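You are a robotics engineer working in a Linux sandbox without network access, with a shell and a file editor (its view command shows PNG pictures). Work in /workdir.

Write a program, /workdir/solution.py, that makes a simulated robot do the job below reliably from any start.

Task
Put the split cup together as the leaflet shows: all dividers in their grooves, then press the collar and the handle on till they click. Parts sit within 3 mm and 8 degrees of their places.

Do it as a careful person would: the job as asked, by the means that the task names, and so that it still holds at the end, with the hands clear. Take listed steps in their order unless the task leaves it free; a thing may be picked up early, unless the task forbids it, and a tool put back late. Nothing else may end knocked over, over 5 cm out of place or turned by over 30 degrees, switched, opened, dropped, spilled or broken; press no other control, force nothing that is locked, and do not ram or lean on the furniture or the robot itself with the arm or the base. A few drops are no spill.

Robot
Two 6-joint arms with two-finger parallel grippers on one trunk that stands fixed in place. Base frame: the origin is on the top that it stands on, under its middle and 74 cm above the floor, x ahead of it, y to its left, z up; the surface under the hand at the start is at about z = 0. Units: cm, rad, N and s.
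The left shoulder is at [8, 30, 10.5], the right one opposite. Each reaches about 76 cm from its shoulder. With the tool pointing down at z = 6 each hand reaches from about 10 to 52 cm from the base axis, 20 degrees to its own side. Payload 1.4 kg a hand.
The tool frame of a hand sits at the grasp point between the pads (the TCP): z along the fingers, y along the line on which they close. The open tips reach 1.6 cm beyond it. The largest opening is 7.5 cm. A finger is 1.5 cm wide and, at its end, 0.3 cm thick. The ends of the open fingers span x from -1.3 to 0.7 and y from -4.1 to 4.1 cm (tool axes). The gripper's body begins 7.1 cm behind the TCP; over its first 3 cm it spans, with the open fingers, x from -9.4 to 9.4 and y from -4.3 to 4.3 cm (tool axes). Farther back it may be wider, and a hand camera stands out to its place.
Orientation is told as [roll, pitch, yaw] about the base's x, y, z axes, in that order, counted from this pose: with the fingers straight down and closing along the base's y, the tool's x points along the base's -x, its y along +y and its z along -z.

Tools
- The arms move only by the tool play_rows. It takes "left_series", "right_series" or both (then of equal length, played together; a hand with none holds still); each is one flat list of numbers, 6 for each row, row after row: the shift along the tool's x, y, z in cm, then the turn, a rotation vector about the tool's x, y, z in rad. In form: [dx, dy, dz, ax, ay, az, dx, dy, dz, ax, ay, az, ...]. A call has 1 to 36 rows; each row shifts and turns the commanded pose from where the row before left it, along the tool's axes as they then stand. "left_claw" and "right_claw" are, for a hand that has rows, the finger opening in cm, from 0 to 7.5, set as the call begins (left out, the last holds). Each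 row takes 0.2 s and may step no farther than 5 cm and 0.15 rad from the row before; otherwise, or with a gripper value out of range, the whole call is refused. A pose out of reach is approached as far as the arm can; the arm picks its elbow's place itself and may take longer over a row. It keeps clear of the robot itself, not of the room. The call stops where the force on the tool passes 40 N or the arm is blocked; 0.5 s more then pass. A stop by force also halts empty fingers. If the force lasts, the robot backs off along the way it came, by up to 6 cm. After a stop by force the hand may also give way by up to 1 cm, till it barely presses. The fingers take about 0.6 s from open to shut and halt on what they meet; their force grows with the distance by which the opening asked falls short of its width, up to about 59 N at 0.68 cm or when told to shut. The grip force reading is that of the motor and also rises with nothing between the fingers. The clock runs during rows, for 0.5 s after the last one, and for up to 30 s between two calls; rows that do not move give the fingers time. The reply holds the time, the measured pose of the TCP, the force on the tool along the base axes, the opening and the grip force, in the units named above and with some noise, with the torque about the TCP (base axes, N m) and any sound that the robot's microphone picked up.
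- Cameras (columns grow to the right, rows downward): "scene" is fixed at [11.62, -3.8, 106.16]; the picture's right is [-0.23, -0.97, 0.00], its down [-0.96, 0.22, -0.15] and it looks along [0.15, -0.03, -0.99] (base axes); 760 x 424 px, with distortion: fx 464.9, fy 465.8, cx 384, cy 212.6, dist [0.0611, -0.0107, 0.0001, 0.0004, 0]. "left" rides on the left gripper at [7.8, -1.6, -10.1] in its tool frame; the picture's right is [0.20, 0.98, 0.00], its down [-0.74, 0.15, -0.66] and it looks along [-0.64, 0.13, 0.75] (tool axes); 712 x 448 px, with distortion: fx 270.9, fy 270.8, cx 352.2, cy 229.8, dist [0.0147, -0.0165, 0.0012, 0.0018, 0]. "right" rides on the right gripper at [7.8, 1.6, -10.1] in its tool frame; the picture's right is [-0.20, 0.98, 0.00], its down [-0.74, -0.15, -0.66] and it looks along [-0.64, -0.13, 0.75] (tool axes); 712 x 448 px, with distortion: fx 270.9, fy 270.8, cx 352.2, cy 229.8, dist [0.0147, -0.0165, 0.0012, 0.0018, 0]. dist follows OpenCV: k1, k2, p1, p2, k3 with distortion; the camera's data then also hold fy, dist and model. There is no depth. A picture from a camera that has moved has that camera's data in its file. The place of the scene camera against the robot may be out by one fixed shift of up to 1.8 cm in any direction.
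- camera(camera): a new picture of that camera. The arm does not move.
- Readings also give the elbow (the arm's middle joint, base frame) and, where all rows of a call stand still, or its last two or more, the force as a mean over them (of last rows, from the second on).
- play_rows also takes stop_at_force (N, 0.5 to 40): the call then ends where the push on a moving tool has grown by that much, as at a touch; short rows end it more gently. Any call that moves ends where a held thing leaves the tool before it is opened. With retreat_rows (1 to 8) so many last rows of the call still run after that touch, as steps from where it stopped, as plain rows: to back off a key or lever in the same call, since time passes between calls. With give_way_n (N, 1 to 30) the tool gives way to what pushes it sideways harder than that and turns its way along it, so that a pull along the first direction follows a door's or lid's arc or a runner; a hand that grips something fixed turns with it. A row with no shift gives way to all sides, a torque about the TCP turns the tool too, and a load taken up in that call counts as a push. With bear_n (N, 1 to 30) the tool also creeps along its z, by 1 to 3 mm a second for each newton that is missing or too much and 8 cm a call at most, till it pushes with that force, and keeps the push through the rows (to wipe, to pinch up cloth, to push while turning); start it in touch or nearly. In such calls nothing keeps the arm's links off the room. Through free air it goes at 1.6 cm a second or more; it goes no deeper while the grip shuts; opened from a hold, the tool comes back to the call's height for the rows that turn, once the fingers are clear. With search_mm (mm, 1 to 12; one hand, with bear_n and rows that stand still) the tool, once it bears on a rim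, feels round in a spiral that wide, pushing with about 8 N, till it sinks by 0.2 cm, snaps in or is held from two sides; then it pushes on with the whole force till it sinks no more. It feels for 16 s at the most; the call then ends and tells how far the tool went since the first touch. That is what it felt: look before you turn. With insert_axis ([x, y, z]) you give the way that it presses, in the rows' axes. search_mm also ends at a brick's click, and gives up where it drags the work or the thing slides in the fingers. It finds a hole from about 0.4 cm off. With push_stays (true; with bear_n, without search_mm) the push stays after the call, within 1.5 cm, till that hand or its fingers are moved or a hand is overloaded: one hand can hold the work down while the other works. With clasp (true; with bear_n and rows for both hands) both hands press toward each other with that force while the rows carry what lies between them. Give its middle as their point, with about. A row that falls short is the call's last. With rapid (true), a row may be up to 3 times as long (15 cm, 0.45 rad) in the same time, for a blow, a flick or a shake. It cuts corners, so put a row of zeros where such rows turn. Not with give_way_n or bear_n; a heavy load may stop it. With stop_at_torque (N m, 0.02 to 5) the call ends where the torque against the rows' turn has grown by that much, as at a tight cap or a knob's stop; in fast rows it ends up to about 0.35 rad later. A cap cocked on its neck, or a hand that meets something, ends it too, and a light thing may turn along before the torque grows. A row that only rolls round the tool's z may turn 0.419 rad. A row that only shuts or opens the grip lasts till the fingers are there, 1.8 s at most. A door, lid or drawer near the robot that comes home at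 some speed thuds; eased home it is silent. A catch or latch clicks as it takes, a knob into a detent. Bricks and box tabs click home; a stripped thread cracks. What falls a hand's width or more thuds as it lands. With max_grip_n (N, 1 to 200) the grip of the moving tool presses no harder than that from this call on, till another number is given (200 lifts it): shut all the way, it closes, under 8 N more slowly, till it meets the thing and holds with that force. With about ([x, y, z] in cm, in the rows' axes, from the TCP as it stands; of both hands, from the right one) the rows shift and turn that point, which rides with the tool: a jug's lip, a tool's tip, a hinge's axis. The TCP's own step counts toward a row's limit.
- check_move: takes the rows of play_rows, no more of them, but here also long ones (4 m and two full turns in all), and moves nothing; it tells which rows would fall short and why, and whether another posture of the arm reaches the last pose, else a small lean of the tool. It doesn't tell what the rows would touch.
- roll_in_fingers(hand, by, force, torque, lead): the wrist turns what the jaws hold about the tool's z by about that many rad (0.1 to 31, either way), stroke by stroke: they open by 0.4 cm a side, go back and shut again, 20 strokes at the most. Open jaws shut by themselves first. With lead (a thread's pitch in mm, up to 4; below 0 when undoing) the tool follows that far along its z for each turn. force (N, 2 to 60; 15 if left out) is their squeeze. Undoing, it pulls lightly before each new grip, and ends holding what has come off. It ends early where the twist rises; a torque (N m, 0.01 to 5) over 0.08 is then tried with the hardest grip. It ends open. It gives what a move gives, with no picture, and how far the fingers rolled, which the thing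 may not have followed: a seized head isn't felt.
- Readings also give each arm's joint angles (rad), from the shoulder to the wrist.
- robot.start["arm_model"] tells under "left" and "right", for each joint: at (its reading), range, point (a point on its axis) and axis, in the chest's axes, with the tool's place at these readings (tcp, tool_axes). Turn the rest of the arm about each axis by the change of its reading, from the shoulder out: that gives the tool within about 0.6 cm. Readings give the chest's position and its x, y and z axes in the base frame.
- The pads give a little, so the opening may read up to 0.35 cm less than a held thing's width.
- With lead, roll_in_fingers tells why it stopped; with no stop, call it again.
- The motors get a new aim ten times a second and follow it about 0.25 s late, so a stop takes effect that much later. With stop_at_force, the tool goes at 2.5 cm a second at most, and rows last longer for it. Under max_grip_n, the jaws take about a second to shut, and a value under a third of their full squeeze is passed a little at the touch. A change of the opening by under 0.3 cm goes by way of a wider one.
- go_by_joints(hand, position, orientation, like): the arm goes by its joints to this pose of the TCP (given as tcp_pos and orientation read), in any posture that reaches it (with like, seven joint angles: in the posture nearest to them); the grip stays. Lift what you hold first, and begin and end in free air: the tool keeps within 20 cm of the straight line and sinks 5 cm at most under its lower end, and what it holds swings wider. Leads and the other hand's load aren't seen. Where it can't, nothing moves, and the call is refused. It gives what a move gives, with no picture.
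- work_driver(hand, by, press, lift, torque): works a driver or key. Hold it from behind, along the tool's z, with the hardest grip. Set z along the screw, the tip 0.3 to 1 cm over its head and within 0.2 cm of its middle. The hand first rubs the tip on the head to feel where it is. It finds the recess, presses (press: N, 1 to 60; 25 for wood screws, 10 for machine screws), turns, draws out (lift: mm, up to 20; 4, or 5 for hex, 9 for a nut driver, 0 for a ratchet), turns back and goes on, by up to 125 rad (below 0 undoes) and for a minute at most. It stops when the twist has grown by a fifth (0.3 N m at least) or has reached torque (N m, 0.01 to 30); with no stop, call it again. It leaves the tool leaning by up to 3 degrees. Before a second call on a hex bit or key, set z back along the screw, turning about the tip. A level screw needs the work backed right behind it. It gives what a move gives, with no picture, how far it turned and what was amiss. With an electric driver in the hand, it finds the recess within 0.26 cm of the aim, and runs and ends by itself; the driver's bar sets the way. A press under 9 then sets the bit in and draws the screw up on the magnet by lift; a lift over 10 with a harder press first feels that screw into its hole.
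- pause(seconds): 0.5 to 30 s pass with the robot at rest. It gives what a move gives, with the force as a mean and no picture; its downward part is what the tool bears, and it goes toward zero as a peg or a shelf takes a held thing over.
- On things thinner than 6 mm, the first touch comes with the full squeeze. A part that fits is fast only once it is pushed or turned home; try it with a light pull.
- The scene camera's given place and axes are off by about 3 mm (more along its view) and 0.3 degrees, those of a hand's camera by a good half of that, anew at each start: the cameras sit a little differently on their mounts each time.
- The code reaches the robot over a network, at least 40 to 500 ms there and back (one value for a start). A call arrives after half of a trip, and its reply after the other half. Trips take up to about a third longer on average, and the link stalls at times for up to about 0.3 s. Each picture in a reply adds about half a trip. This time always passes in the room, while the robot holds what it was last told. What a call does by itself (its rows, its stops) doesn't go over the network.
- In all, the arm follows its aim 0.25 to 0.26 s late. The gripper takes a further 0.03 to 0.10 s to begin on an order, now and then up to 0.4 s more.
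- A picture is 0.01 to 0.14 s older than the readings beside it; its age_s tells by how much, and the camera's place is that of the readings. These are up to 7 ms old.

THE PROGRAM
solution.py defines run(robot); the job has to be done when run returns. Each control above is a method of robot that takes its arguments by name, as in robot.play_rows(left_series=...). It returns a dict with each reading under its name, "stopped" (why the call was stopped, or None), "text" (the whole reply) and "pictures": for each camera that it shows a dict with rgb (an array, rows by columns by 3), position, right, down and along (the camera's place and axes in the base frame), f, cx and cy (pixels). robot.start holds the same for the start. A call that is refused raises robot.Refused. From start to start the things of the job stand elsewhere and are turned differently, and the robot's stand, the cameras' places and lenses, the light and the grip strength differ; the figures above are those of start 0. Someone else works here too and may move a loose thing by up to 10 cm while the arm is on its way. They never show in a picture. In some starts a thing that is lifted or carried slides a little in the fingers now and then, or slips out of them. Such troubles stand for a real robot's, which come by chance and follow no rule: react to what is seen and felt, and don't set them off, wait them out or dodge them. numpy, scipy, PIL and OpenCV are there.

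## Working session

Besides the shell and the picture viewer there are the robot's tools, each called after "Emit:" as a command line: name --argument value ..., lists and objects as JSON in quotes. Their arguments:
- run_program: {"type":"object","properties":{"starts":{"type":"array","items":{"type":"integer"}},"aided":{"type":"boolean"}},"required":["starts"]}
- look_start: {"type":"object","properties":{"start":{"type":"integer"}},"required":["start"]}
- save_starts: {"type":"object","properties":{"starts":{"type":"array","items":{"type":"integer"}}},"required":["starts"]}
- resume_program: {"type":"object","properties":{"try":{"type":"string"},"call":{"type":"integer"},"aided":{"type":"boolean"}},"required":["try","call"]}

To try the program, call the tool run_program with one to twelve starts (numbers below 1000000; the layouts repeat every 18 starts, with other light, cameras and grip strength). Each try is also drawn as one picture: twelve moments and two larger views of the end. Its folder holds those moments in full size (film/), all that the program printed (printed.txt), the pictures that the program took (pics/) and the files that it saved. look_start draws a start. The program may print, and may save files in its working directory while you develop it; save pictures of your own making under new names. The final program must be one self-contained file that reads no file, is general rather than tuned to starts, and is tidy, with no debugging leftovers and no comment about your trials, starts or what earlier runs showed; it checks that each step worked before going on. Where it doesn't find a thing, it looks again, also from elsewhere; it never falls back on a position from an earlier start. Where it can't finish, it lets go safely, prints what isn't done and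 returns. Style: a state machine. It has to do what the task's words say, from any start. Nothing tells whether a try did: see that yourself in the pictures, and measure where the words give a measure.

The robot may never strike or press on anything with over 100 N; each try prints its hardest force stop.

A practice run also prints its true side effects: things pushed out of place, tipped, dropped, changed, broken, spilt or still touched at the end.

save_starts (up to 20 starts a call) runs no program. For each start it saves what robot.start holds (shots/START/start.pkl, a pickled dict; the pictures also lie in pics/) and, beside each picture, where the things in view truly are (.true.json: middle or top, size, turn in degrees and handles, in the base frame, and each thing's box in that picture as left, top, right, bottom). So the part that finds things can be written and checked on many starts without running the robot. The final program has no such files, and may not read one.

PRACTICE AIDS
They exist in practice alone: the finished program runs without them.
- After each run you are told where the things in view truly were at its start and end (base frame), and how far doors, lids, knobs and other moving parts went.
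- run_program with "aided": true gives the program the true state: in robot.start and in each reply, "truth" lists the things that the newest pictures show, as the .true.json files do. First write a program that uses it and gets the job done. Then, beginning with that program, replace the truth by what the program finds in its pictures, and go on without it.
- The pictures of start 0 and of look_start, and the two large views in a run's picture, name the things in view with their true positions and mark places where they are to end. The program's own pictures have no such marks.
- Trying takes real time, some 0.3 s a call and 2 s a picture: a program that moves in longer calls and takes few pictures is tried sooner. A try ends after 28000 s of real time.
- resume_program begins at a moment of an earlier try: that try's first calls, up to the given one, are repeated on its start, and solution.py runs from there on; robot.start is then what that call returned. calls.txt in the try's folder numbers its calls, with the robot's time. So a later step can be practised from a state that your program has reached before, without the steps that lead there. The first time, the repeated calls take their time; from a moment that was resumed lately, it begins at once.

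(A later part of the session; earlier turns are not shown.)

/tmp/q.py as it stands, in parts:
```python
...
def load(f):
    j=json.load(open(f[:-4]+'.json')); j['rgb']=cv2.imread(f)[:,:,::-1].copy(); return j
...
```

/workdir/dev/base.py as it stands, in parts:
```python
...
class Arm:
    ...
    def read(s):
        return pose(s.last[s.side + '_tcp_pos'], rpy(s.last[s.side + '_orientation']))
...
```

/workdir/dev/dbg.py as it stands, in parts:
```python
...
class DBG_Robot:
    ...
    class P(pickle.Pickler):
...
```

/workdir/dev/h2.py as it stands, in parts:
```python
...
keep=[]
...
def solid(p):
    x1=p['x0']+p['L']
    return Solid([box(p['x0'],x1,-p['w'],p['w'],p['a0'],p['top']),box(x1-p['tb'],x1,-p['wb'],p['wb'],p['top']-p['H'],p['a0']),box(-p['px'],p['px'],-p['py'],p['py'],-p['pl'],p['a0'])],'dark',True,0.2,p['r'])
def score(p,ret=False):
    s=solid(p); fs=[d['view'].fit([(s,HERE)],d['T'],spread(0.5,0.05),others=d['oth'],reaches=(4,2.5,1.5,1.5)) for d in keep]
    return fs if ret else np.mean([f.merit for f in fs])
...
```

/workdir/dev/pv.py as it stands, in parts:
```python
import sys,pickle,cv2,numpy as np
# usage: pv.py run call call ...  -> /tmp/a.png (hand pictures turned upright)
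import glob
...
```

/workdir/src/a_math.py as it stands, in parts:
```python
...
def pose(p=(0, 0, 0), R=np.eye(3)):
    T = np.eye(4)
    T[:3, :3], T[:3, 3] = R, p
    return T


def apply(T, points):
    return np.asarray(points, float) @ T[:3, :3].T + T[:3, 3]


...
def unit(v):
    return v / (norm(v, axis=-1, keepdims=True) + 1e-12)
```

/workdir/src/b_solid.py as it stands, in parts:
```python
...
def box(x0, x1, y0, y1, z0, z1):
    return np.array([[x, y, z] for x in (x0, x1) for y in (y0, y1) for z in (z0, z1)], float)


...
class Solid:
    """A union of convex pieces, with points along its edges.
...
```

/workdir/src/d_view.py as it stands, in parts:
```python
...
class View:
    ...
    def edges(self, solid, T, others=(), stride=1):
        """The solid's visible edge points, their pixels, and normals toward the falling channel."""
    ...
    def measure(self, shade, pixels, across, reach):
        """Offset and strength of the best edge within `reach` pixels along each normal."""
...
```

```bash
cd /workdir; sed -n 290,560p src/h_job.py; cat dev/dbg.py dev/build.py
```

```text
    def hand_over(self):
        cell, part, giver, taker, grip = self.cell, self.part, self.arm, self.plan.seat.arm, self.plan.seat.grip
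        cell.move(giver, joints_for(giver.shoulder, self.plan.meeting @ self.plan.pick.grip.tool))
        self._see_load()
        T = part.pose @ grip.tool
        self._need_room(taker, T)
        cell.move(taker, joints_for(taker.shoulder, T @ pose(-4 * Z)), grip.opening)
        self._approach(taker, grip, T[:3, 2], (2.5, 1.5, 0.0))
        self._grasp(taker, grip)
        giver.set_fingers(giver.grip.opening)
        giver.load = None
        self._go(giver, giver.pose @ pose(-4 * Z))
        self._see_load()
        cell.park(giver)
        return self.bring

    # -- putting a part in

    def _target(self, height):
        """The part's pose at this height over its seat."""
        seat = min(self.cell.seats(self.part), key=lambda T: norm(twist_between(T, self.plan.seat.place)[3:]))
        return seat @ pose(height * Z)

    def _tool_for(self, height):
        return self._target(height) @ inv(self.part.local)

    def _miss(self, height=0.0):
        """How the part is off that pose; the shift is that of its leading point."""
        lead = pose(self.part.kind.lead)
        return twist_between(self._target(height) @ lead, self.part.pose @ lead)

    def _watch_entry(self):
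        """Has the other hand's camera watch the place where the part meets the cup."""
        cell, part, arm = self.cell, self.part, self.arm
        helper, entry = cell.other(arm), part.kind.entry
        target = apply(self._target(entry), part.kind.lead)
        avoid = arm.bodies(joints_for(arm.shoulder, self._tool_for(0)))[:5]
        sides = [cell.cup.pose[:3, :3] @ (-0.25, y, -0.5) for y in (0.8, -0.8)]
        raised = [(part.kind.solid, self._target(entry + 0.4))]
        if not (part.kind is HANDLE and cell.watch(helper, target, sides, 18, avoid=avoid + raised, size=0.6)):
            wish = (0.55, -0.5 * np.sign(helper.shoulder[1]), -0.65)
            cell.watch(helper, target, [wish], 20, subject=[cell.cup, *cell.parts], avoid=avoid)
        DBG("helper", helper.pose[:3, 3], unit(target - helper.camera().pose[:3, 3]), norm(target - helper.camera().pose[:3, 3]))  #DBG

    def bring(self):
        cell, part, arm = self.cell, self.part, self.arm
        cell.park(cell.other(arm))
        self._need_room(arm, self._tool_for(0))
        cell.move(arm, joints_for(arm.shoulder, self._tool_for(part.kind.entry + HOVER)))
        self._watch_entry()
        self._see_load(cell.other(arm))
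        DBG_miss(self, "arrived", part.kind.entry + HOVER)  #DBG
        self._line_up(part.kind.entry + 0.9, 1)
        self.tries = 0
        return self.align

    def _see_both(self):
        """Measures the part against the cup, with both hands' cameras."""
        cell = self.cell
        self._see_load(cell.other(self.arm))
        doubt = cell.belief.spread_of(cell.cup.guess().inverse() @ self.part.guess())
        if np.trace(doubt[:3, :3]) > 0.4 ** 2:
            raise Trouble("the cup is not seen where it stood")

    def _line_up(self, height, looks):
        """Steers the part to this height over its seat until the cameras find it within its tolerance."""
        arm, tolerance = self.arm, np.array(self.part.kind.tolerance)
        for _ in range(looks):
            self._need_room(arm, self._tool_for(0))
            for _ in range(4):
                self._go(arm, self._tool_for(height))
                if np.all(np.abs(self._miss(height)) < tolerance):
                    break
            self._see_both()
            DBG_miss(self, "lined", height)  #DBG
            if np.all(np.abs(self._miss(height)) < 1.3 * tolerance):
                break

    def align(self):
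        if self.tries == len(WIGGLES):
            self.shunned.append(self.arm.grip.number)
            raise Trouble(f"the {self.part.name} does not go in")
        self._line_up(self.part.kind.entry + 0.35, 3)
        return self.engage

    def _wiggle(self, size, depth):
        """Twists that swing the part's leading point from the wrist while they sink by `depth`."""
        to_tool = adjoint(inv(self.arm.pose) @ self.part.pose @ pose(self.part.kind.lead))
        k = np.arange(1, 33)[:, None]
        swings = size * np.array(self.part.kind.wiggle) * np.sin(k * [3 * pi / 16, pi / 4])
        return [to_tool @ [x, y, -depth * n / 32, -y / 22, x / 22, 0] for n, (x, y) in enumerate(swings, 1)]

    def engage(self):
        """Lowers the part lightly onto its entry, and sees whether it sinks in."""
        arm, entry, size = self.arm, self.part.kind.entry, WIGGLES[self.tries]
        self.tries += 1
        depth = self._miss(entry)[2] + 0.55
        if not (arm.steer(self._wiggle(size, depth)) if size else self._sink(arm, *np.array([1, 2, 3, 4, 4]) * depth / 4)):
            raise Trouble(f"the {arm.name} hand was stopped")
        DBG_arm(arm, "pushed", size, self._miss(entry)[:3])  #DBG
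        self.cell.cup.loosen(spread([0.03, 0.03, 0.005], 0.003))
        self._see_both()
        DBG_miss(self, "engaged", entry)  #DBG
        return self.lower if self._miss(entry)[2] < -0.17 else self.draw_back

    def draw_back(self):
        """Lifts a part that has caught on an edge."""
        rise = 0.6 - self._miss(self.part.kind.entry)[2] - min(self.arm.lag[2], 0)
        self._sink(self.arm, -rise / 2, -rise, -rise)
        self._see_load(self.cell.other(self.arm))
        return self.align

    @property
    def _clicked(self):
        return self.cell.clicks > self.clicks

    def lower(self):
        """Slides the part home; one that is to click is pushed on till it does."""
        arm, part = self.arm, self.part
        while (height := self._miss()[2]) > 1.0:
            goal = max(height - (0.8 if height > part.kind.entry - 0.6 else 2.0), 0.3)
            self._go(arm, self._tool_for(goal), 0.7)
            DBG_arm(arm, "lowered", self._miss()[:3])  #DBG
            if self._miss()[2] > (height + goal) / 2:
                DBG("blocked")  #DBG
                return self.draw_back
        depth = height + 0.4
        self._sink(arm, depth / 2, depth, depth)
        DBG_arm(arm, "home", self._miss()[:3])  #DBG
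        for _ in range(3):
            if part.kind.pressing and not self._clicked and self._miss()[2] < 0.5:
                self._sink(arm, 0.25, 0.5, 0.5, 0.5)
                DBG_arm(arm, "harder", self._miss()[:3])  #DBG
        if not self._clicked:
            self._see_load(self.cell.other(arm))
            DBG_miss(self, "home", 0)  #DBG
            if self._miss()[2] > 0.55:
                return self.draw_back
        self._let_go(self.cell.cup)
        return self.check

    def check(self):
        """Measures where the part has come to sit; the collar and the handle must have clicked."""
        cell, part = self.cell, self.part
        views = [arm.picture() for arm in cell.arms]
        for view in views:
            cell.sight(cell.cup, view)
        seen = cell.sight(part, *views, slacks=NUDGED)
        DBG_miss(self, "checked", 0)  #DBG
        DBG(DBG_truth(part.name.split()[-1]))  #DBG
        miss = self._miss()
        aside, above, turn = norm(miss[:2]), miss[2], norm(miss[3:])
        if not self._clicked:
            if not seen:
                part.forget()
                raise Trouble(f"the {part.name} is not at its seat")
            if part.kind.pressing and aside < 0.5 and above < 0.8 and turn < 0.2 and self.presses < 3:
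                return self.press
            if part.kind.pressing or aside > 0.3 or above > 0.3 or turn > 0.12:
                self.presses = 0
                raise Trouble(f"the {part.name} does not sit right")
        part.put(cell.cup, part.seat, spread(0.03, 0.005))
        cell.seated.append(part)
        return self.choose

    def press(self):
        """Presses on the part with the fingertips, harder and harder, till it clicks."""
        self.presses += 1
        hold = Planner(self.cell, self.part, self.shunned).pressing()
        if hold is None:
            raise Trouble(f"no hand can press the {self.part.name}")
        DBG_plan(Plan(hold, 0))  #DBG
        arm, going = hold.arm, True
        self.shunned.append(hold.grip.number)
        self._above(hold)
        self._approach(arm, hold.grip, -Z, (1.5, 0.2))
        while going and not self._clicked and arm.lag[2] > -self.presses:
            going = self._sink(arm, 0.25, 0.5, 0.5, 0.5)
            DBG_arm(arm, "pressed", twist_between(self.part.pose @ hold.grip.tool, arm.pose)[:3])  #DBG
            going &= twist_between(self.part.pose, arm.pose @ inv(hold.grip.tool))[2] > -1.0
        push = min(arm.lag[2], 0)
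        self._sink(arm, push / 2, push, push - 1.5, push - 3.0)
        return self.check

    # -- when things go wrong, and the end

    def recover(self):
        """Takes stock after a step has failed."""
        cell, part, arm = self.cell, self.part, self.arm
        if part is None:
            for thing in (*cell.parts, cell.cup, cell.board):
                thing.forget()
            return self.survey
        if self.plan:
            self.shunned += [hold.grip.number for hold in (self.plan.pick, self.plan.seat) if hold and self.setbacks > 1]
        for hand in cell.arms:
            if not hand.load and cell.clearance(hand, hand.joints, cell.obstacles(hand)) < 1.0:
                hand.go(hand.pose @ pose(-3 * Z))
        if part.parent in cell.arms:
            arm.set_fingers(0)
            if arm.opening < 0.09:
                part.forget()
                arm.load = None
        cell.sight(cell.cup, *(hand.picture() for hand in cell.arms), slacks=(NO_SLACK, NUDGED[1]))
        if part.parent in cell.arms:
            return self.inspect
        return self.make_plan if part.known else self.find

    def inspect(self):
        """Lifts the held part clear, and has both cameras tell how it sits in the fingers."""
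        cell, part, arm = self.cell, self.part, self.arm
        helper = cell.other(arm)
        for rise in np.arange(0, 10, 0.5):
            if gap([(part.kind.solid, shifted(part.pose, rise * Z))], cell.fixtures() + cell.things(part), 1.2) > 1.1:
                break
        if rise:
            arm.go(shifted(arm.pose, (rise - min(arm.lag[2], 0)) * Z), 0.7)
        sides = [sign * arm.pose[:3, 1] - 0.4 * Z for sign in (1, -1)]
        cell.watch(helper, apply(part.pose, part.kind.solid.middle), sides, 20)
        return self.make_plan if self._holding(helper) else self.put_aside

    def give_up(self):
        """Lays what is still held on a free place or, failing that, lowers it where it is and lets go."""
        arm = self.arm
        try:
            if arm and arm.load:
                self.put_aside()
        finally:
            if arm and arm.load:
                height = apply(self.part.pose, self.part.kind.solid.corners)[:, 2].min() - BOARD_TOP
                while height > 0 and arm.lag[2] > -1.0 and self._sink(arm, 0.25, 0.5, 0.5):
                    height -= 0.5
                self._let_go(self.cell.board)
        return self.finish

    def finish(self):
        """Takes the hands clear of the work."""
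        for arm in self.cell.arms:
            self.cell.park(arm)
        return self.report

    def report(self):
        left = [part.name for part in self.cell.parts if part not in self.cell.seated]
        print("Not done: " + ", ".join(left) if left else "The cup is put together.")


def run(robot):
    robot = DBG_Robot(robot)  #DBG
    try:  #DBG
        if SNAP:  #DBG
            job, state = DBG_restore(robot, zlib.decompress(base64.b64decode(SNAP)))  #DBG
            exec(PATCH, globals(), {"job": job})  #DBG
        else:  #DBG
            job = Job(robot)  #DBG
            state = job.survey  #DBG
        job.run(state)  #DBG
    finally:  #DBG
        robot.dump()  #DBG
    return  #DBG
    job = Job(robot)
    job.run(job.survey)
# dev-only helpers
import pickle, time, os
np.set_printoptions(precision=2, suppress=True, linewidth=190)
class _D: n=0; t=0; views=0; verbose=False; cpu=time.process_time(); save=True
def DBG(*a):
    if _D.verbose: print(f'[{_D.n} {_D.t:.0f}s]', *a)
    else:
        with open('log.txt','a') as f: print(f'[{_D.n} {_D.t:.0f}s]', *a, file=f)
class DBG_Robot:
    def __init__(s, r):
        s.r=r; s.start=r.start; s.Refused=r.Refused; s.log=[]
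    def __getattr__(s, name):
        f=getattr(s.r,name)
        def call(**k):
            out=f(**k); _D.n+=1; _D.t=out.get('time',_D.t)
            rec=dict(out)
            if out.get('pictures'): rec['pictures']={c:{a:b for a,b in p.items() if a!='rgb'} for c,p in out['pictures'].items()}
            if out.get('pictures'):
                for c,p in out['pictures'].items(): rec['pictures'][c]['png']=cv2.imencode('.png',p['rgb'],[cv2.IMWRITE_PNG_COMPRESSION,1])[1]
            s.log.append((name,k,rec)); _D.last=out
            if out.get('truth') is not None: _D.truth=out['truth']
            return out
        return call
    def dump(s):
        if _D.save: pickle.dump((dict(s.start,pictures={c:dict({a:b for a,b in p.items() if a!='rgb'},png=cv2.imencode('.png',p['rgb'])[1]) for c,p in (s.start.get('pictures') or {}).items()}),s.log),open('calls.pkl','wb'))
def DBG_reply(arm):
    r=arm.reply; t=r['text']
    odd=[l for l in t.split('\n') if not any(l.startswith(k) for k in ('time','left_','right_','chest'))and l.strip() and 'joints allow' not in l]
    if r['stopped'] or odd: DBG('!!',arm.name,r['stopped'],odd)
def DBG_overlay(view,members,T,others,label,prior=None,size=300):
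    pts=[np.c_[px,np.array(view.measure(s.shade,px,ac,2)).T] for s,_,i,px,ac in view.group_edges(members,T,others)]
    if not pts: return
    pts=np.vstack(pts); lo,hi=pts[:,:2].min(0),pts[:,:2].max(0); c=((lo+hi)/2).astype(int); h=int(min(350,max(hi-lo)/2+14))
    im=cv2.copyMakeBorder(view.rgb[:,:,::-1],400,400,400,400,0)[c[1]+400-h:c[1]+400+h,c[0]+400-h:c[0]+400+h]; z=size/(2*h)
    im=cv2.resize(im,(size,size),interpolation=cv2.INTER_CUBIC); im=np.clip(255*(im/255.)**0.75*1.1,0,255).astype(np.uint8)
    for x,y,off,st in pts: cv2.circle(im,(int((x-c[0]+h+.5)*z),int((y-c[1]+h+.5)*z)),1 if z>1.8 else 0,(0,255,0) if st>0.02 and abs(off)<0.9 else (0,0,255),-1)
    if view.size[0]==712: im=im[::-1,::-1].copy()
    cv2.putText(im,label,(2,12),0,0.42,(0,255,255)); os.makedirs('fits',exist_ok=True); _D.views+=1
    cv2.imwrite(f'fits/{_D.n:04d}_{_D.views:04d}.jpg',im,[cv2.IMWRITE_JPEG_QUALITY,92])
def DBG_fit(*a): _D.cur.append(a)
def _DBG_fit(cell,eye,view,thing,guess,fit,need,note):
    d=twist_between(guess.pose,fit.pose)
    if fit.count==0: return
    DBG(f'   {eye.name[0]}:{thing.name:20s} merit {fit.merit:.2f} n {fit.count} mis {fit.misfit:.0f}',d[:3],np.degrees(d[3:]).round(1),note,'' if fit.merit>=need else 'REJ')
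    DBG_overlay(view,cell._members(thing),fit.pose,cell._in_the_way(eye,thing),f'{_D.n} {eye.name[0]} {thing.name} {fit.merit:.2f}')
def DBG_search(cell,eye,view,thing,best):
    DBG(f'   search {eye.name}:{thing.name} {best[0]:.2f}',None if best[1] is None else (apply(best[1],thing.kind.solid.middle),round(np.degrees(yaw_of(best[1]))),best[1][2,:3]))
    if best[1] is not None: DBG_overlay(view,cell._members(thing),inv(eye.camera().pose)@best[1],(),f'{_D.n} S {eye.name[0]} {thing.name} {best[0]:.2f}')

def DBG_truth(name):
    return [(x['centre'],x.get('yaw'),x.get('tilt')) for x in getattr(_D,'truth',[]) if name in x['name']]
def DBG_arm(arm,*a):
    r=arm.reply
    DBG(*a,arm.name,'lag',arm.lag,'F',r.get(arm.name+'_mean force',r[arm.name+'_wrist_force']),'open',arm.opening,'grip',r[arm.name+'_grip_force'])
def DBG_plan(p):
    if p is None: return DBG('no plan')
    def g(h):
        T=h.place@h.grip.tool; return f"{h.arm.name} w{h.grip.width} at{h.grip.tool[:3,3].round(1)} z{T[:3,2].round(1)} x{T[:3,0].round(1)} room{h.arm.room(T):.2f} c{h.cost:.1f}"
    DBG('PLAN',g(p.pick),'| seat',p.seat and g(p.seat),'| meet',None if p.meeting is None else p.meeting[:3,3].round(),'| spot',None if p.spot is None else p.spot[:3,3].round())
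def DBG_miss(job,label,h):
    m=job._miss(h); c=job.cell; g=c.cup.guess().inverse()@job.part.guess(); s=np.sqrt(np.diag(c.belief.spread_of(g)))
    DBG(label,f'h={h:.2f}',m[:3],np.degrees(m[3:]).round(1),'sd',s[:3],np.degrees(s[3:]).round(1),'inhand',(lambda t:np.r_[t[:3],np.degrees(t[3:])].round(2))(twist_between(HERE,job.part.local@job.arm.grip.tool)) if job.arm and job.arm.load else '')
import io,base64,zlib
def _registry(robot):
    reg={'robot':robot}
    for k,v in list(globals().items()):
        if isinstance(v,type) and k[0]!='_' and v.__module__==Solid.__module__: reg[k]=v
        if isinstance(v,Solid): reg[k]=v
        if isinstance(v,Kind):
            reg[k]=v; reg[k+'.solid']=v.solid
            for l in ('seating','carrying','pressing'):
                for i,g in enumerate(getattr(v,l)): reg[f'{k}.{l}.{i}']=g
    return reg
def DBG_snap(job,state):
    if not _D.save: return
    ids={id(v):k for k,v in _registry(job.robot).items()}
    class P(pickle.Pickler):
        def persistent_id(s,o): return ids.get(id(o))
    os.makedirs('snaps',exist_ok=True)
    try:
        with open(f'snaps/{_D.n:04d}_{state.__name__}.pkl','wb') as f: P(f).dump((job.__dict__,state.__name__,_D.n))
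    except Exception as e: DBG('snap failed',e)
def DBG_restore(robot,data):
    reg=_registry(robot)
    class U(pickle.Unpickler):
        def persistent_load(s,k): return reg[k]
    d,state,_D.n=U(io.BytesIO(data)).load()
    job=Job.__new__(Job); job.__dict__.update(d); return job,getattr(job,state)
def DBG_hold(): _D.cur=[]
def DBG_release(best,rank,score):
    if best: _D.keep=(_D.cur,rank,score)
    _D.cur=None
def DBG_flush():
    cur,rank,score=_D.keep
    for a in cur: _DBG_fit(*a,f'rank{rank} {score:.2f}' if rank else '')
SNAP=None
import sys,glob,re
# usage: build.py [final | extra.py]
def source(final=False,extra=None):
    files=sorted(glob.glob('/workdir/src/*.py')); parts=[open(f).read().rstrip()+'\n\n\n' for f in files]
    if final: return ''.join(l for l in ''.join(parts).splitlines(True) if '#DBG' not in l).rstrip()+'\n'
    return parts[0]+open('/workdir/dev/dbg.py').read()+'\n\n'+''.join(parts[1:])+(open(extra).read() if extra else '')
if __name__=='__main__':
    a=sys.argv[1] if len(sys.argv)>1 else None
    s=source(a=='final',None if a=='final' else a); compile(s,'solution.py','exec'); open('/workdir/solution.py','w').write(s); print(len(s.splitlines()),'lines')
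```

```bash
cd /workdir/dev; python3 build.py; python3 -m pyflakes ../solution.py 2>&1 | head; cat t2.py; cat h2.py; cat h1.py; ls -la hd2.pkl
```

```text
2102 lines
python3.13: No module named pyflakes
import sys,pickle,json,os,time; sys.path.insert(0,'/workdir/dev'); from build import source
exec(source()); _D.verbose=True
os.makedirs('/tmp/w',exist_ok=True); os.chdir('/tmp/w')
class R:
    def __init__(s,st): s.start=st
    def camera(s,camera): return s.start
def gname(h):
    k=h.grip; T=h.place@k.tool
    return f"{h.arm.name[0]} w{k.width} at{k.tool[:3,3].round(1)} z{T[:3,2].round(1)} room{h.arm.room(T):.2f} c{h.cost:.1f}"
for i in map(int,sys.argv[2:]):
    c=Cell(R(pickle.load(open(f'/workdir/shots/{i}/start.pkl','rb'))))
    tr={x['name']:x for x in json.load(open(f'/workdir/shots/{i}/pics/000_scene.true.json'))['things']}
    c.lay(c.cup,pose(np.array(tr['split cup']['centre'])+[0,1.1,0],rz(-pi/2)))
    for p in c.parts[:4]: p.put(c.board,p.holder,spread(.1,.01))
    x=tr['spout collar']; c.lay(c.parts[4],pose((*x['centre'][:2],1.8),rz(radians(x['yaw'])))@pose((1.35,0,0)))
    x=tr['cup handle']; c.lay(c.parts[5],HANDLE.resting(rz(radians(x['yaw']))@HANDLE.rests[0 if x['tilt']==90 else 2],*x['centre'][:2],1.8))
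    for k,p in enumerate(c.parts):
        if str(k) in sys.argv[1]:
            t=time.time(); P=Planner(c,p); pl=P.plan()
            print(i,p.name[:9],f'{time.time()-t:.1f}s seatings',len(P.seatings),pl and (gname(pl.pick),pl.seat and gname(pl.seat).split(' z')[1],None if pl.meeting is None else pl.meeting[:3,3].round().tolist(),None if pl.spot is None else pl.spot[:3,3].round().tolist()))
        p.put(c.cup,p.seat,spread(.1,.01))
import sys,pickle,os,time; sys.path.insert(0,'/workdir/dev'); from build import source
exec(source())
from multiprocessing import Pool
cv2.setNumThreads(1)
D=pickle.load(open('/workdir/dev/hd1.pkl','rb'))+pickle.load(open('/workdir/dev/hd2.pkl','rb'))
keep=[]
for d in D:
    if d['merit']>0.42 and not any(k['run']==d['run'] and k['eye']==d['eye'] and norm(twist_between(k['T'],d['T'])*[1,1,1,8,8,8])<1.5 for k in keep): keep.append(d)
logs={}
for d in keep:
    if d['run'] not in logs: logs={d['run']:pickle.load(open(f"/workdir/runs/{d['run']}/calls.pkl",'rb'))[1]}
    p=logs[d['run']][d['n']-1][2]['pictures'][d['eye']]; v=View(dict(p,rgb=cv2.imdecode(p['png'],1)),None); v.channels={'dark':v.channels['dark']}; d['view']=v
    d['oth']=[(eval(n.replace('.solid','').replace('CUP','CUP.solid').replace('TALL','TALL.solid').replace('SHORT','SHORT.solid').replace('COLLAR','COLLAR.solid')),T,g) for n,T,g in d['others']]
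def solid(p):
    x1=p['x0']+p['L']
    return Solid([box(p['x0'],x1,-p['w'],p['w'],p['a0'],p['top']),box(x1-p['tb'],x1,-p['wb'],p['wb'],p['top']-p['H'],p['a0']),box(-p['px'],p['px'],-p['py'],p['py'],-p['pl'],p['a0'])],'dark',True,0.2,p['r'])
def score(p,ret=False):
    s=solid(p); fs=[d['view'].fit([(s,HERE)],d['T'],spread(0.5,0.05),others=d['oth'],reaches=(4,2.5,1.5,1.5)) for d in keep]
    return fs if ret else np.mean([f.merit for f in fs])
old=dict(x0=-.52,L=4.95,w=.77,a0=0,top=1.02,tb=1.28,wb=.73,H=5.49,px=.45,py=.45,pl=2.37,r=0)
if __name__=='__main__':
    t=time.time(); print(len(keep),'old',score(old),time.time()-t,flush=True)
    p=dict(old,x0=-.55,L=5.0,w=.8,wb=.8,tb=1.4,top=1.05,H=5.55,r=.2,px=.48,py=.48); p.update(eval(sys.argv[1]) if len(sys.argv)>1 else {})
    with Pool(2) as P:
        best=score(p); print(best)
        for step in (0.06,0.03):
            for k in ('r','tb','wb','top','a0','x0','px','py','pl','H'):
                while True:
                    c=[dict(p,**{k:round(p[k]+s,3)}) for s in (-step,step)]; sc=P.map(score,c)
                    if max(sc)>best+0.0005: best=max(sc); p=c[int(np.argmax(sc))]
                    else: break
                print(k,p[k],round(best,3),end='; ',flush=True)
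        print(p)
from replay import *
import glob,numpy as np,io,contextlib
out=[]
for r in sys.argv[2:]:
    d='/workdir/runs/'+r; L=open(d+'/log.txt').read().splitlines(); seen=set()
    sn=[(int(l[1:].split()[0]),l.split()[3]) for l in L if 'STATE' in l and l.endswith('handle') and l.split()[3] in('pick','hand_over','bring','set_down','align')]
    def hook(G):
        names={id(v):k for k,v in G['_registry'](None).items()}
        for k,v in G['LIMBS'].items(): names[id(v)]=f'LIMBS[{k}]'
        for k,v in enumerate(G['FINGERS']): names[id(v)]=f'FINGERS[{k}]'
        names[id(G['FITTINGS'][1][0])]='FITTINGS[1][0]'
        def rec(cell,eye,view,thing,guess,fit,need):
            n=G['_D'].n
            if thing.name=='handle' and n not in seen and fit.count>30:
                seen.add(n); tr=[(x['centre'],x['yaw'],x['tilt']) for x in G['_D'].last.get('truth') or [] if x['name']=='cup handle']
                out.append(dict(run=r,n=n,eye=eye.name,T=fit.pose,merit=fit.merit,cam=eye.camera().pose,truth=tr,held=thing.parent is eye,
                    others=[(names[id(s)],T,g) for s,T,g in cell._in_the_way(eye,thing)+view.blockers]))
        G['DBG_fit']=rec
    for n,st in sn:
        if n+1 in seen or n+2 in seen or n+3 in seen: continue
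        with contextlib.redirect_stdout(io.StringIO()):
            try: from_snap(d,n,st,stop=n+16,hook=hook)
            except Exception as e: print(e,file=sys.stderr)
    print(r,len(seen),flush=True)
pickle.dump(out,open('/workdir/dev/'+sys.argv[1],'wb'))
-rw-r--r-- 1 agent agent 723107 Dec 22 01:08 hd2.pkl
```

```bash
cd /workdir/dev; cat > names.py <<'E'
import ast,sys,builtins,symtable
src=open(sys.argv[1]).read()
top=symtable.symtable(src,'s','exec')
defined={s.get_name() for s in top.get_symbols() if s.is_assigned() or s.is_imported() or s.is_namespace()}|set(dir(builtins))
used=set()
def walk(t):
    for s in t.get_symbols():
        if s.is_referenced() and (s.is_global() or t is top):
            used.add(s.get_name())
            if s.get_name() not in defined: print('undefined',s.get_name(),t.get_name())
        if t is not top and s.is_local() and not s.is_referenced() and not s.get_name().startswith(('_','.')) and t.get_type()=='function' and not any(s.get_name() in c.get_frees() for c in t.get_children() if c.get_type()=='function'): print('unused local',s.get_name(),t.get_name())
    for c in t.get_children(): walk(c)
walk(top)
print('unused globals',sorted(defined-used-set(dir(builtins))))
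tree=ast.parse(src); attrs={n.attr for n in ast.walk(tree) if isinstance(n,ast.Attribute) and isinstance(n.ctx,ast.Load)}
print('unused methods',[f.name for c in tree.body if isinstance(c,ast.ClassDef) for f in c.body if isinstance(f,ast.FunctionDef) and f.name not in attrs and not f.name.startswith('__')])
print('unused attrs',{n.attr for n in ast.walk(tree) if isinstance(n,ast.Attribute) and isinstance(n.ctx,ast.Store)}-attrs)
E
python3 build.py final; python3 names.py ../solution.py; python3 build.py; (timeout 500 python3 t2.py 012345 0 1 2 3 4 5 6 7 8 > /tmp/t2a.txt 2>&1 &  timeout 500 python3 t2.py 012345 9 10 11 12 13 14 15 16 17 > /tmp/t2b.txt 2>&1; wait); cut -c1-200 /tmp/t2a.txt /tmp/t2b.txt | awk '{print}' | grep -v "None, None)$" | cut -c1-190; grep -c . /tmp/t2a.txt /tmp/t2b.txt
```

```text
1962 lines
unused local y0 box
unused local y1 box
unused local z0 box
unused local z1 box
unused local outline prism
unused local axis prism
unused local most __init__
unused local first _sample_edges
unused local a _rows
unused local b _rows
unused local T fixtures
unused local but things
unused local grow _in_the_way
unused local back _in_the_way
unused local self look
unused local view look
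unused local self lying
unused local astray _seeds
unused local self clearance
unused local self displaced
unused local offsets displaced
unused local screens vantages
unused local self _sink
unused local depth _wiggle
unused local to_tool _wiggle
unused globals ['HOLDER', '_', 'run', 'tool_axes']
unused methods []
unused attrs set()
2102 lines
0 handle 32.1s seatings 6 ('r w1.28 at[ 3.8  1.  -3.2] z[ 0.  0. -1.] room0.15 c0.3', None, None, [31.0, -26.0, 3.0])
1 handle 2.6s seatings 6 ('l w1.28 at[ 3.8  1.2 -3.5] z[ 0.2 -0.  -1. ] room0.18 c0.4', '[-0.   0.3 -0.9] room0.35 c0.5', [22.0, 5.0, 14.0], None)
2 collar 14.7s seatings 40 ('r w1.16 at[ 4.  -0.2  1.9] z[ 0.  0. -1.] room0.31 c0.1', None, None, [28.0, -11.0, 2.0])
2 handle 0.8s seatings 7 ('r w1.28 at[ 3.8  1.  -3.7] z[ 0.  0. -1.] room0.43 c0.1', '[ 0.  -0.3 -0.9] room0.22 c0.7', [26.0, -10.0, 14.0], None)
3 handle 6.8s seatings 7 ('l w4.96 at[2.  1.2 0.4] z[ 0.2 -0.2 -1. ] room0.17 c0.7', '[-0.   0.5 -0.9] room0.33 c0.5', [23.0, 12.0, 17.0], None)
4 collar 38.2s seatings 40 ('r w1.16 at[ 4.  -0.2  1.9] z[ 0.  0. -1.] room0.41 c0.1', None, None, [28.0, -28.0, 2.0])
5 handle 2.1s seatings 6 ('r w1.28 at[ 3.8  1.  -3.7] z[-0.  0. -1.] room0.27 c0.2', '[ 0.  -0.5 -0.9] room0.16 c1.2', [26.0, -3.0, 23.0], None)
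6 collar 20.2s seatings 43 ('r w0.87 at[-0.2 -4.4  2.2] z[ 0.3  0.2 -0.9] room0.30 c0.2', None, None, [30.0, -34.0, 2.0])
6 handle 29.2s seatings 6 ('r w1.28 at[ 3.8  1.  -3.7] z[-0. -0. -1.] room0.12 c0.8', None, None, [43.0, 6.0, 3.0])
7 handle 2.9s seatings 6 ('l w1.28 at[ 3.8  1.2 -3.5] z[-0.1 -0.1 -1. ] room0.19 c1.0', '[-0.   0.3 -0.9] room0.35 c0.5', [22.0, 5.0, 14.0], None)
8 collar 19.4s seatings 40 ('r w0.87 at[-0.2 -4.4  2.2] z[ 0.3  0.1 -0.9] room0.26 c0.2', None, None, [34.0, -35.0, 2.0])
8 handle 24.2s seatings 6 ('r w1.28 at[ 3.8  1.  -3.2] z[ 0.  0. -1.] room0.40 c0.1', None, None, [31.0, -26.0, 3.0])
9 handle 26.4s seatings 7 ('r w4.96 at[2.  1.  0.6] z[-0.  0. -1.] room0.21 c0.9', None, None, [35.0, -22.0, 3.0])
10 handle 5.0s seatings 7 ('l w1.28 at[ 3.8  1.2 -3.5] z[-0.1 -0.2 -1. ] room0.14 c0.5', '[-0.   0.3 -0.9] room0.30 c0.5', [23.0, 12.0, 17.0], None)
11 handle 5.2s seatings 6 ('l w4.96 at[ 2.   1.1 -0.3] z[-0.1 -0.3 -1. ] room0.13 c0.8', '[-0.   0.3 -0.9] room0.33 c0.5', [23.0, 5.0, 18.0], None)
12 handle 7.5s seatings 7 ('l w1.28 at[ 3.8  1.2 -3.5] z[ 0.1  0.1 -1. ] room0.15 c0.6', '[-0.   0.3 -0.9] room0.30 c0.5', [23.0, 12.0, 17.0], None)
13 handle 1.4s seatings 6 ('r w1.28 at[ 3.8  1.  -3.7] z[ 0. -0. -1.] room0.39 c0.5', '[ 0.  -0.5 -0.9] room0.16 c1.2', [26.0, -3.0, 23.0], None)
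14 collar 29.8s seatings 40 ('r w1.16 at[ 4.  -0.2  1.9] z[ 0.  0. -1.] room0.35 c0.1', None, None, [28.0, -28.0, 2.0])
14 handle 2.1s seatings 6 ('r w1.28 at[ 3.8  1.  -3.7] z[-0.  0. -1.] room0.25 c0.2', '[ 0.  -0.5 -0.9] room0.16 c1.2', [26.0, -3.0, 23.0], None)
15 handle 2.3s seatings 7 ('l w1.28 at[ 3.8  1.1 -4.1] z[-0.1 -0.3 -0.9] room0.11 c1.1', '[-0.   0.3 -0.9] room0.30 c0.5', [23.0, 5.0, 18.0], None)
16 handle 1.6s seatings 6 ('l w4.96 at[2. 1. 0.] z[-0. -0. -1.] room0.14 c0.6', '[-0.   0.3 -0.9] room0.36 c0.5', [22.0, 5.0, 14.0], None)
17 handle 19.2s seatings 6 ('r w1.28 at[ 3.8  1.1 -2.8] z[-0.2  0.3 -0.9] room0.24 c1.2', None, None, [30.0, -26.0, 3.0])
/tmp/t2a.txt:54
/tmp/t2b.txt:54
```

```bash
cd /workdir/dev; sed -i "s#^D=pickle.load(open('/workdir/dev/hd1.pkl','rb'))+pickle#D=pickle#" h2.py; python3 - <<'E'
import pickle,collections
D=pickle.load(open('/workdir/dev/hd2.pkl','rb')); print(len(D),collections.Counter(d['run'] for d in D), sum(d['held'] for d in D))
E
timeout 560 python3 h2.py
```

```text
156 Counter({'012_start47': 72, '012_start43': 24, '012_start48': 22, '012_start46': 14, '012_start44': 13, '010_start20': 11}) 72
43 old 0.6661519285440677 2.755520820617676
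0.6387808748961048
r 0.26 0.644; tb 1.28 0.675; wb 0.8 0.675; top 1.23 0.699; a0 -0.06 0.707; x0 -0.55 0.707; px 0.48 0.707; py 0.54 0.713; pl 2.25 0.714; H 5.55 0.714; r 0.29 0.725; tb 1.28 0.725; wb 0.8 0.725; top 1.23 0.725; a0 -0.06 0.725; x0 -0.58 0.732; px 0.51 0.736; py 0.54 0.736; pl 2.25 0.736; H 5.55 0.736; {'x0': -0.58, 'L': 5.0, 'w': 0.8, 'a0': -0.06, 'top': 1.23, 'tb': 1.28, 'wb': 0.8, 'H': 5.55, 'px': 0.51, 'py': 0.54, 'pl': 2.25, 'r': 0.29}
```

```bash
cd /workdir/dev; cat > h3.py <<'E'
exec(open('/workdir/dev/h2.py').read().split("if __name__")[0])
p=eval(sys.argv[1]); s=solid(p); fs=score(p,True)
order=np.argsort([f.pose[2,3] for f in fs])
tiles=[]
for k in order[::max(1,len(order)//12)][:12] if len(sys.argv)<3 else [order[int(a)] for a in sys.argv[2:]]:
    d,f=keep[k],fs[k]; v=d['view']; _,px,ac=v.edges(s,f.pose,d['oth']); off,st=v.measure('dark',px,ac,2)
    c=((px.min(0)+px.max(0))/2).astype(int); h=int(max(px.max(0)-px.min(0))/2+8); size=420; z=size/(2*h)
    im=cv2.copyMakeBorder(v.rgb[:,:,::-1],400,400,400,400,0)[c[1]+400-h:c[1]+400+h,c[0]+400-h:c[0]+400+h]
    im=cv2.resize(im,(size,size),interpolation=cv2.INTER_CUBIC); im=np.clip(255*(im/255.)**0.55*1.15,0,255).astype(np.uint8)
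    for (x,y),o,t in zip(px,off,st): cv2.circle(im,(int((x-c[0]+h+.5)*z),int((y-c[1]+h+.5)*z)),1,(0,255,0) if t>0.02 and abs(o)<0.9 else (0,0,255),-1)
    im=im[::-1,::-1].copy(); cv2.putText(im,f"{d['run'][-2:]} {d['n']} {f.merit:.2f} d{f.pose[2,3]:.0f}",(2,12),0,0.45,(0,255,255)); tiles.append(im)
while len(tiles)%4: tiles.append(tiles[0]*0)
cv2.imwrite('/tmp/a.png',np.vstack([np.hstack(tiles[i:i+4]) for i in range(0,len(tiles),4)]))
E
python3 h3.py "{'x0': -0.58, 'L': 5.0, 'w': 0.8, 'a0': -0.06, 'top': 1.23, 'tb': 1.28, 'wb': 0.8, 'H': 5.55, 'px': 0.51, 'py': 0.54, 'pl': 2.25, 'r': 0.29}"
```

```text
(no output)
```

View /tmp/a.png

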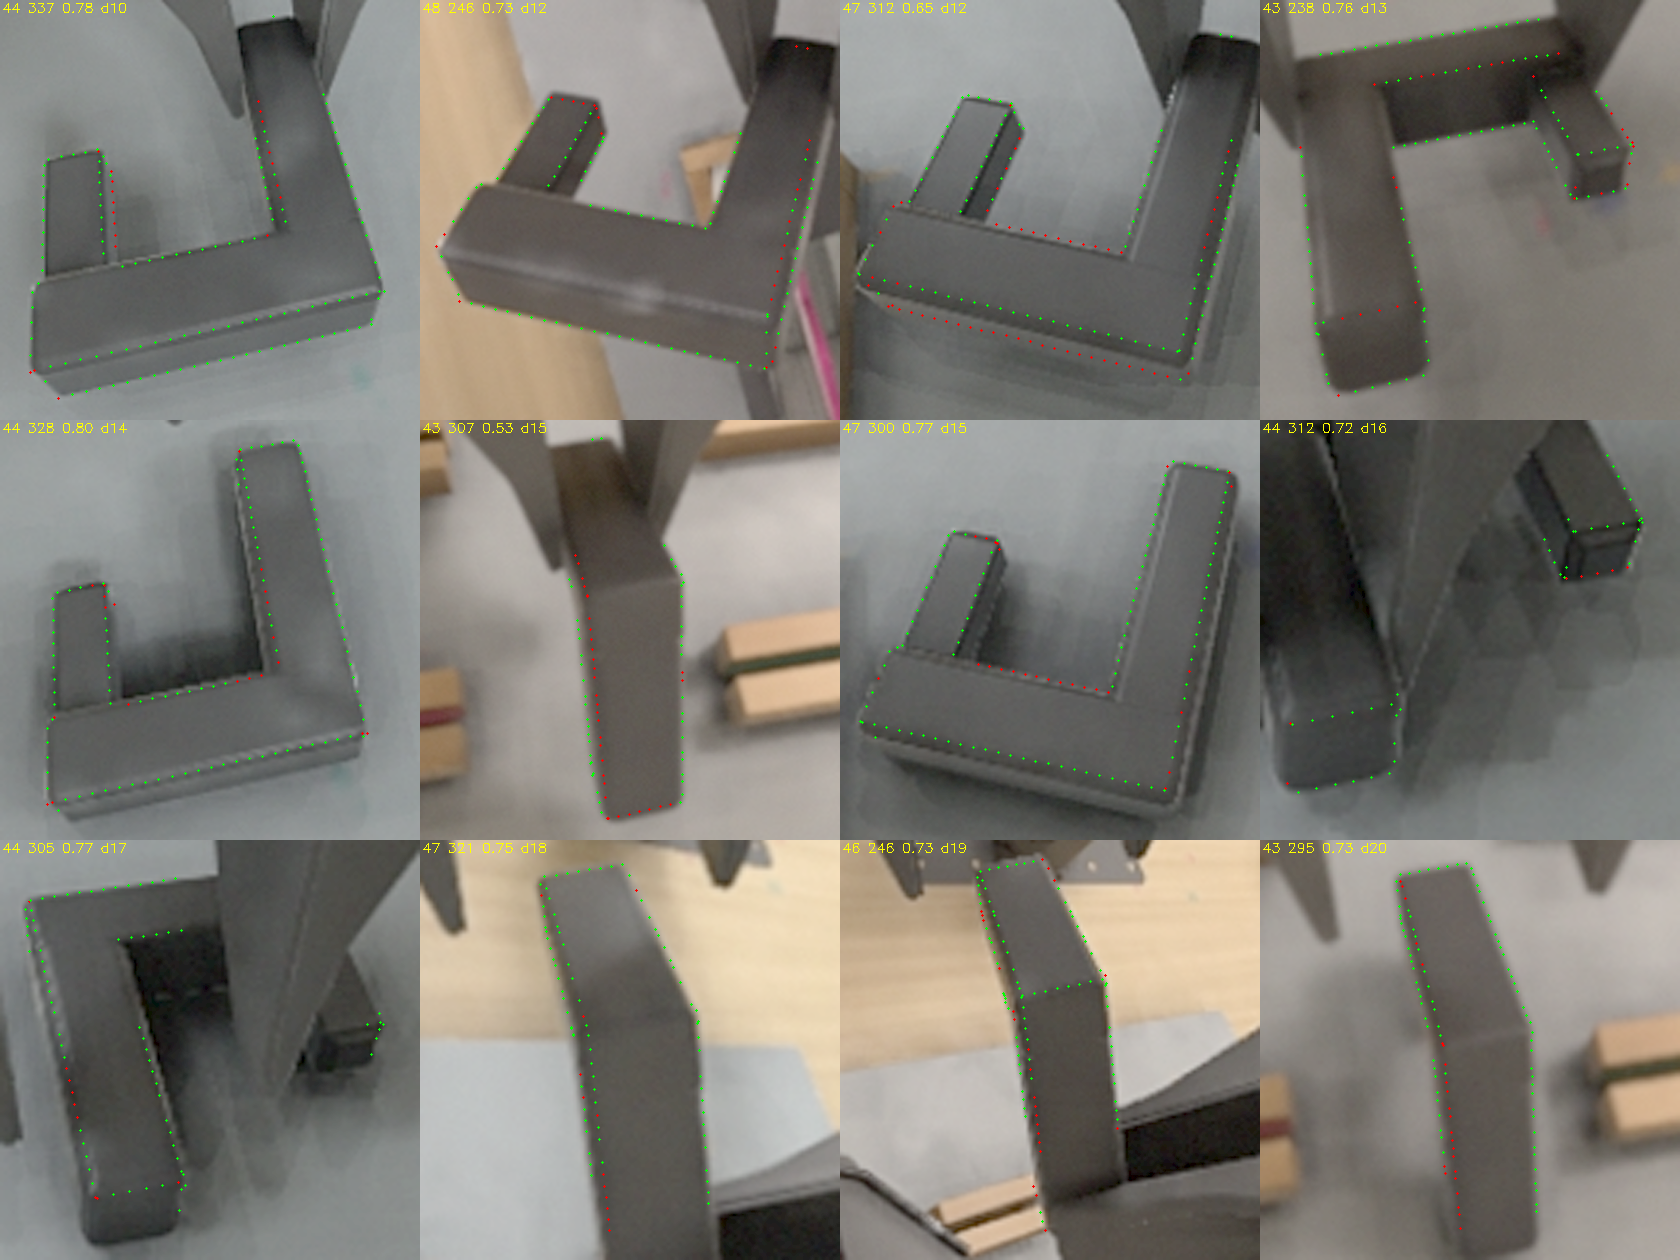

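```bash
cd /workdir/dev; cat > h4.py <<'E'
exec(open('/workdir/dev/h2.py').read().split("if __name__")[0])
def bias(p,show=False):
    s=solid(p); fs=score(p,True); rows=[]
    for d,f in zip(keep,fs):
        if d['truth']:
            c=apply(d['cam']@f.pose,s.middle); t=np.array(d['truth'][0][0]); ray=c-d['cam'][:3,3]
            rows.append((d['run'][-2:],d['n'],d['held'],f.merit,norm(ray),(c-t)@unit(ray),norm(np.cross(c-t,unit(ray)))))
    if show:
        for r in rows: print(r[0],r[1],r[2],np.round(r[3:],2))
    a=np.array([r[3:] for r in rows]); print('merit',a[:,0].mean().round(3),'depth bias',np.median(a[:,2]).round(2),np.mean(a[:,2]/a[:,1]).round(3),'sd',np.std(a[:,2]).round(2),len(a))
if __name__=='__main__':
    bias(old)
    bias({'x0': -0.58, 'L': 5.0, 'w': 0.8, 'a0': -0.06, 'top': 1.23, 'tb': 1.28, 'wb': 0.8, 'H': 5.55, 'px': 0.51, 'py': 0.54, 'pl': 2.25, 'r': 0.29},True)
E
python3 h4.py
```

```text
merit 0.666 depth bias 0.28 0.015 sd 0.7 43
43 227 False [ 0.78 16.24 -0.64  1.28]
43 232 False [ 0.8  13.53 -0.86  1.23]
43 238 True [ 0.76 11.72 -1.09  1.13]
43 261 False [ 0.71 26.85 -1.47  0.69]
43 295 False [ 0.73 20.01  1.01  1.13]
43 300 False [ 0.7  17.22  0.87  1.15]
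43 307 True [ 0.53 14.38  0.4   1.05]
43 311 False [ 0.79 26.99 -0.46  1.59]
43 319 False [ 0.71 27.8  -0.55  1.5 ]
44 302 False [ 0.81 18.81  1.12  1.46]
44 305 False [ 0.77 16.12  1.24  1.36]
44 312 True [ 0.72 14.76  1.43  1.26]
44 328 False [ 0.8  16.62 -0.1   1.73]
44 331 False [ 0.82 14.26 -0.25  1.69]
44 337 True [ 0.78 12.12 -0.38  1.68]
44 341 False [ 0.49 18.45 -0.76  1.05]
44 373 False [ 0.79 28.27  1.41  0.78]
44 382 False [ 0.62 16.52 -0.09  1.33]
44 383 False [ 0.86 29.46  1.21  0.81]
46 230 False [ 0.78 15.41  0.16  0.56]
46 242 True [ 0.73 13.33  0.14  0.44]
46 246 False [ 0.73 19.06  0.62  0.49]
46 251 False [ 0.69 17.74  0.74  0.55]
46 265 True [ 0.64 15.66  0.63  0.61]
46 266 False [ 0.78 26.71 -0.4   0.49]
46 273 False [ 0.81 27.53 -0.56  0.54]
47 300 False [ 0.77 17.2   0.54  0.11]
47 305 False [ 0.76 15.09  0.46  0.11]
47 312 True [ 0.65 13.4   0.46  0.06]
47 316 False [ 0.71 19.45  0.77  0.11]
47 321 False [ 0.75 17.21  0.69  0.12]
47 338 True [ 0.68 14.66  0.76  0.13]
48 238 False [ 0.77 17.39  1.34  0.82]
48 246 True [ 0.73 13.28  0.11  0.44]
48 248 False [ 0.71 18.74  0.64  0.45]
48 252 False [ 0.74 17.46  0.77  0.52]
48 266 True [ 0.65 15.28  1.39  0.72]
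20 268 False [ 0.79 17.1   0.08  0.73]
20 271 False [ 0.8  14.35  0.01  0.67]
20 278 True [ 0.83 12.58  0.01  0.75]
20 301 True [ 0.62 14.61 -0.21  1.07]
20 302 False [ 0.8  26.7  -0.78  0.82]
20 312 False [ 0.75 27.91 -0.72  0.81]
merit 0.736 depth bias 0.16 0.014 sd 0.75 43
```

```bash
cd /workdir/dev; cat > h4.py <<'E'
exec(open('/workdir/dev/h2.py').read().split("if __name__")[0])
def bias(p,show=False):
    s=solid(p); fs=score(p,True); runs=sorted({d['run'] for d in keep}); A=[];b=[]
    for d,f in zip(keep,fs):
        c=apply(d['cam']@f.pose,s.middle); t=np.array(d['truth'][0][0]); ray=c-d['cam'][:3,3]
        row=np.zeros((3,2*len(runs)+1)); k=runs.index(d['run']); row[0,2*k]=row[1,2*k+1]=1; row[:,-1]=ray
        A.append(row); b.append(c-t)
    A=np.vstack(A); b=np.concatenate(b); x=least_squares(lambda x:A@x-b,np.zeros(A.shape[1]),loss='soft_l1',f_scale=0.15).x; r=(b-A@x).reshape(-1,3)
    if show:
        for d,f,e,a in zip(keep,fs,r,A[:,-1].reshape(-1,3)): print(d['run'][-2:],d['n'],d['held'],round(f.merit,2),round(norm(a)),round(e@unit(a),2),e)
    print('merit',np.mean([f.merit for f in fs]).round(3),'scale',x[-1].round(3),'resid',np.median(norm(r,axis=1)).round(2),r.std(0))
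if __name__=='__main__':
    bias(old)
    bias({'x0': -0.58, 'L': 5.0, 'w': 0.8, 'a0': -0.06, 'top': 1.23, 'tb': 1.28, 'wb': 0.8, 'H': 5.55, 'px': 0.51, 'py': 0.54, 'pl': 2.25, 'r': 0.29},True)
E
python3 h4.py
```

```text
merit 0.666 scale 0.011 resid 0.27 [0.19 0.23 0.17]
43 227 False 0.78 16 -0.18 [ 0.09 -0.48  0.01]
43 232 False 0.8 14 -0.27 [ 0.12 -0.64  0.04]
43 238 True 0.76 12 -0.4 [ 0.01 -0.61  0.12]
43 261 False 0.71 27 -0.43 [-0.41 -0.09  0.12]
43 295 False 0.73 20 0.6 [ 0.06  0.1  -0.62]
43 300 False 0.7 17 0.46 [ 0.06  0.1  -0.48]
43 307 True 0.53 14 -0.04 [ 0.25  0.13 -0.02]
43 311 False 0.79 27 -0.36 [-0.37  0.17  0.15]
43 319 False 0.71 28 -0.46 [-0.34  0.33  0.13]
44 302 False 0.81 19 0.14 [ 0.16 -0.09 -0.12]
44 305 False 0.77 16 0.13 [ 0.12  0.05 -0.07]
44 312 True 0.72 15 0.23 [ 0.24 -0.18 -0.22]
44 328 False 0.8 17 0.01 [ 0.11 -0.01 -0.01]
44 331 False 0.82 14 -0.08 [0.06 0.05 0.07]
44 337 True 0.78 12 -0.15 [0.07 0.09 0.13]
44 341 False 0.49 18 -0.15 [-0.35  0.06  0.26]
44 373 False 0.79 28 -0.2 [-0.26  0.07 -0.01]
44 382 False 0.62 17 0.08 [-0.28 -0.1  -0.06]
44 383 False 0.86 29 -0.35 [-0.39 -0.01  0.05]
46 230 False 0.78 15 0.21 [ 0.05 -0.28 -0.09]
46 242 True 0.73 13 0.25 [ 0.21 -0.16 -0.17]
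46 246 False 0.73 19 0.17 [ 0.01 -0.01 -0.26]
46 251 False 0.69 18 0.3 [-0.08  0.05 -0.36]
46 265 True 0.64 16 0.41 [ 0.13  0.4  -0.12]
46 266 False 0.78 27 -0.16 [-0.1  -0.03  0.2 ]
46 273 False 0.81 28 -0.34 [-0.21  0.12  0.26]
47 300 False 0.77 17 0.3 [ 0.05 -0.24 -0.42]
47 305 False 0.76 15 0.21 [ 0.05 -0.23 -0.35]
47 312 True 0.65 13 0.21 [ 0.01 -0.15 -0.32]
47 316 False 0.71 19 0.38 [-0.14  0.21 -0.31]
47 321 False 0.75 17 0.34 [-0.18  0.15 -0.28]
47 338 True 0.68 15 0.38 [ 0.17  0.26 -0.26]
48 238 False 0.77 17 0.81 [-0.12  0.47 -0.68]
48 246 True 0.73 13 0.26 [-0.03 -0.43 -0.14]
48 248 False 0.71 19 -0.03 [-0.01 -0.18 -0.13]
48 252 False 0.74 17 0.11 [-0.02 -0.03 -0.18]
48 266 True 0.65 15 0.66 [ 0.52  0.43 -0.44]
20 268 False 0.79 17 0.03 [ 0.2  -0.14  0.02]
20 271 False 0.8 14 -0.02 [ 0.26 -0.06  0.04]
20 278 True 0.83 13 0.01 [ 0.18 -0.09  0.03]
20 301 True 0.62 15 -0.08 [-0.14  0.12 -0.01]
20 302 False 0.8 27 -0.27 [-0.3   0.07  0.08]
20 312 False 0.75 28 -0.23 [-0.25  0.09  0.11]
merit 0.736 scale 0.007 resid 0.35 [0.21 0.24 0.22]
```

```bash
cd /workdir/dev; cat > h5.py <<'E'
exec(open('/workdir/dev/h4.py').read().split("if __name__")[0])
def solid(p):
    x1=p['x0']+p['L']
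    s=Solid([box(p['x0'],x1,-p['w'],p['w'],p['a0'],p['top']),box(x1-p['tb'],x1,-p['w'],p['w'],p['top']-p['H'],p['a0']),box(-p['px'],p['px'],-p['py'],p['py'],-p['pl'],p['a0'])],'dark',True,0.2,p['r'])
    peg=(s.points[:,0]<1)&(s.points[:,2]<p['a0']-0.01); rr=np.where(peg,p['rp'],p['r'])
    def rounded(index,facing):
        a, b = np.moveaxis(s.normals[index], 1, 0)
        return s.points[index] + rr[index,None] * (facing - (a + b) / (1 + np.sum(a * b, axis=1, keepdims=True)))
    s.rounded=rounded
    return s
if __name__=='__main__':
    p={'x0': -0.56, 'L': 4.94, 'w': 0.78, 'a0': -0.06, 'top': 1.23, 'tb': 1.28, 'H': 5.46, 'px': 0.47, 'py': 0.47, 'pl': 2.25, 'r': 0.26,'rp':0.1}
    with Pool(2) as P:
        best=score(p); print(best)
        for step in (0.05,0.025):
            for k in ('r','rp','w','tb','top','a0','x0','px','py','pl','H'):
                while True:
                    c=[dict(p,**{k:round(p[k]+s,3)}) for s in (-step,step)]; sc=P.map(score,c)
                    if max(sc)>best+0.0007: best=max(sc); p=c[int(np.argmax(sc))]
                    else: break
                print(k,p[k],round(best,3),end='; ',flush=True)
        print(p)
    bias(p)
E
timeout 570 python3 h5.py
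```

```text
Traceback (most recent call last):
  File "/workdir/dev/h5.py", line 1, in <module>
    exec(open('/workdir/dev/h4.py').read().split("if __name__")[0])
    ~~~~^^^^^^^^^^^^^^^^^^^^^^^^^^^^^^^^^^^^^^^^^^^^^^^^^^^^^^^^^^^
  File "<string>", line 1
    exec(open('/workdir/dev/h2.py').read().split("
                                                 ^
SyntaxError: unterminated string literal (detected at line 1)
```

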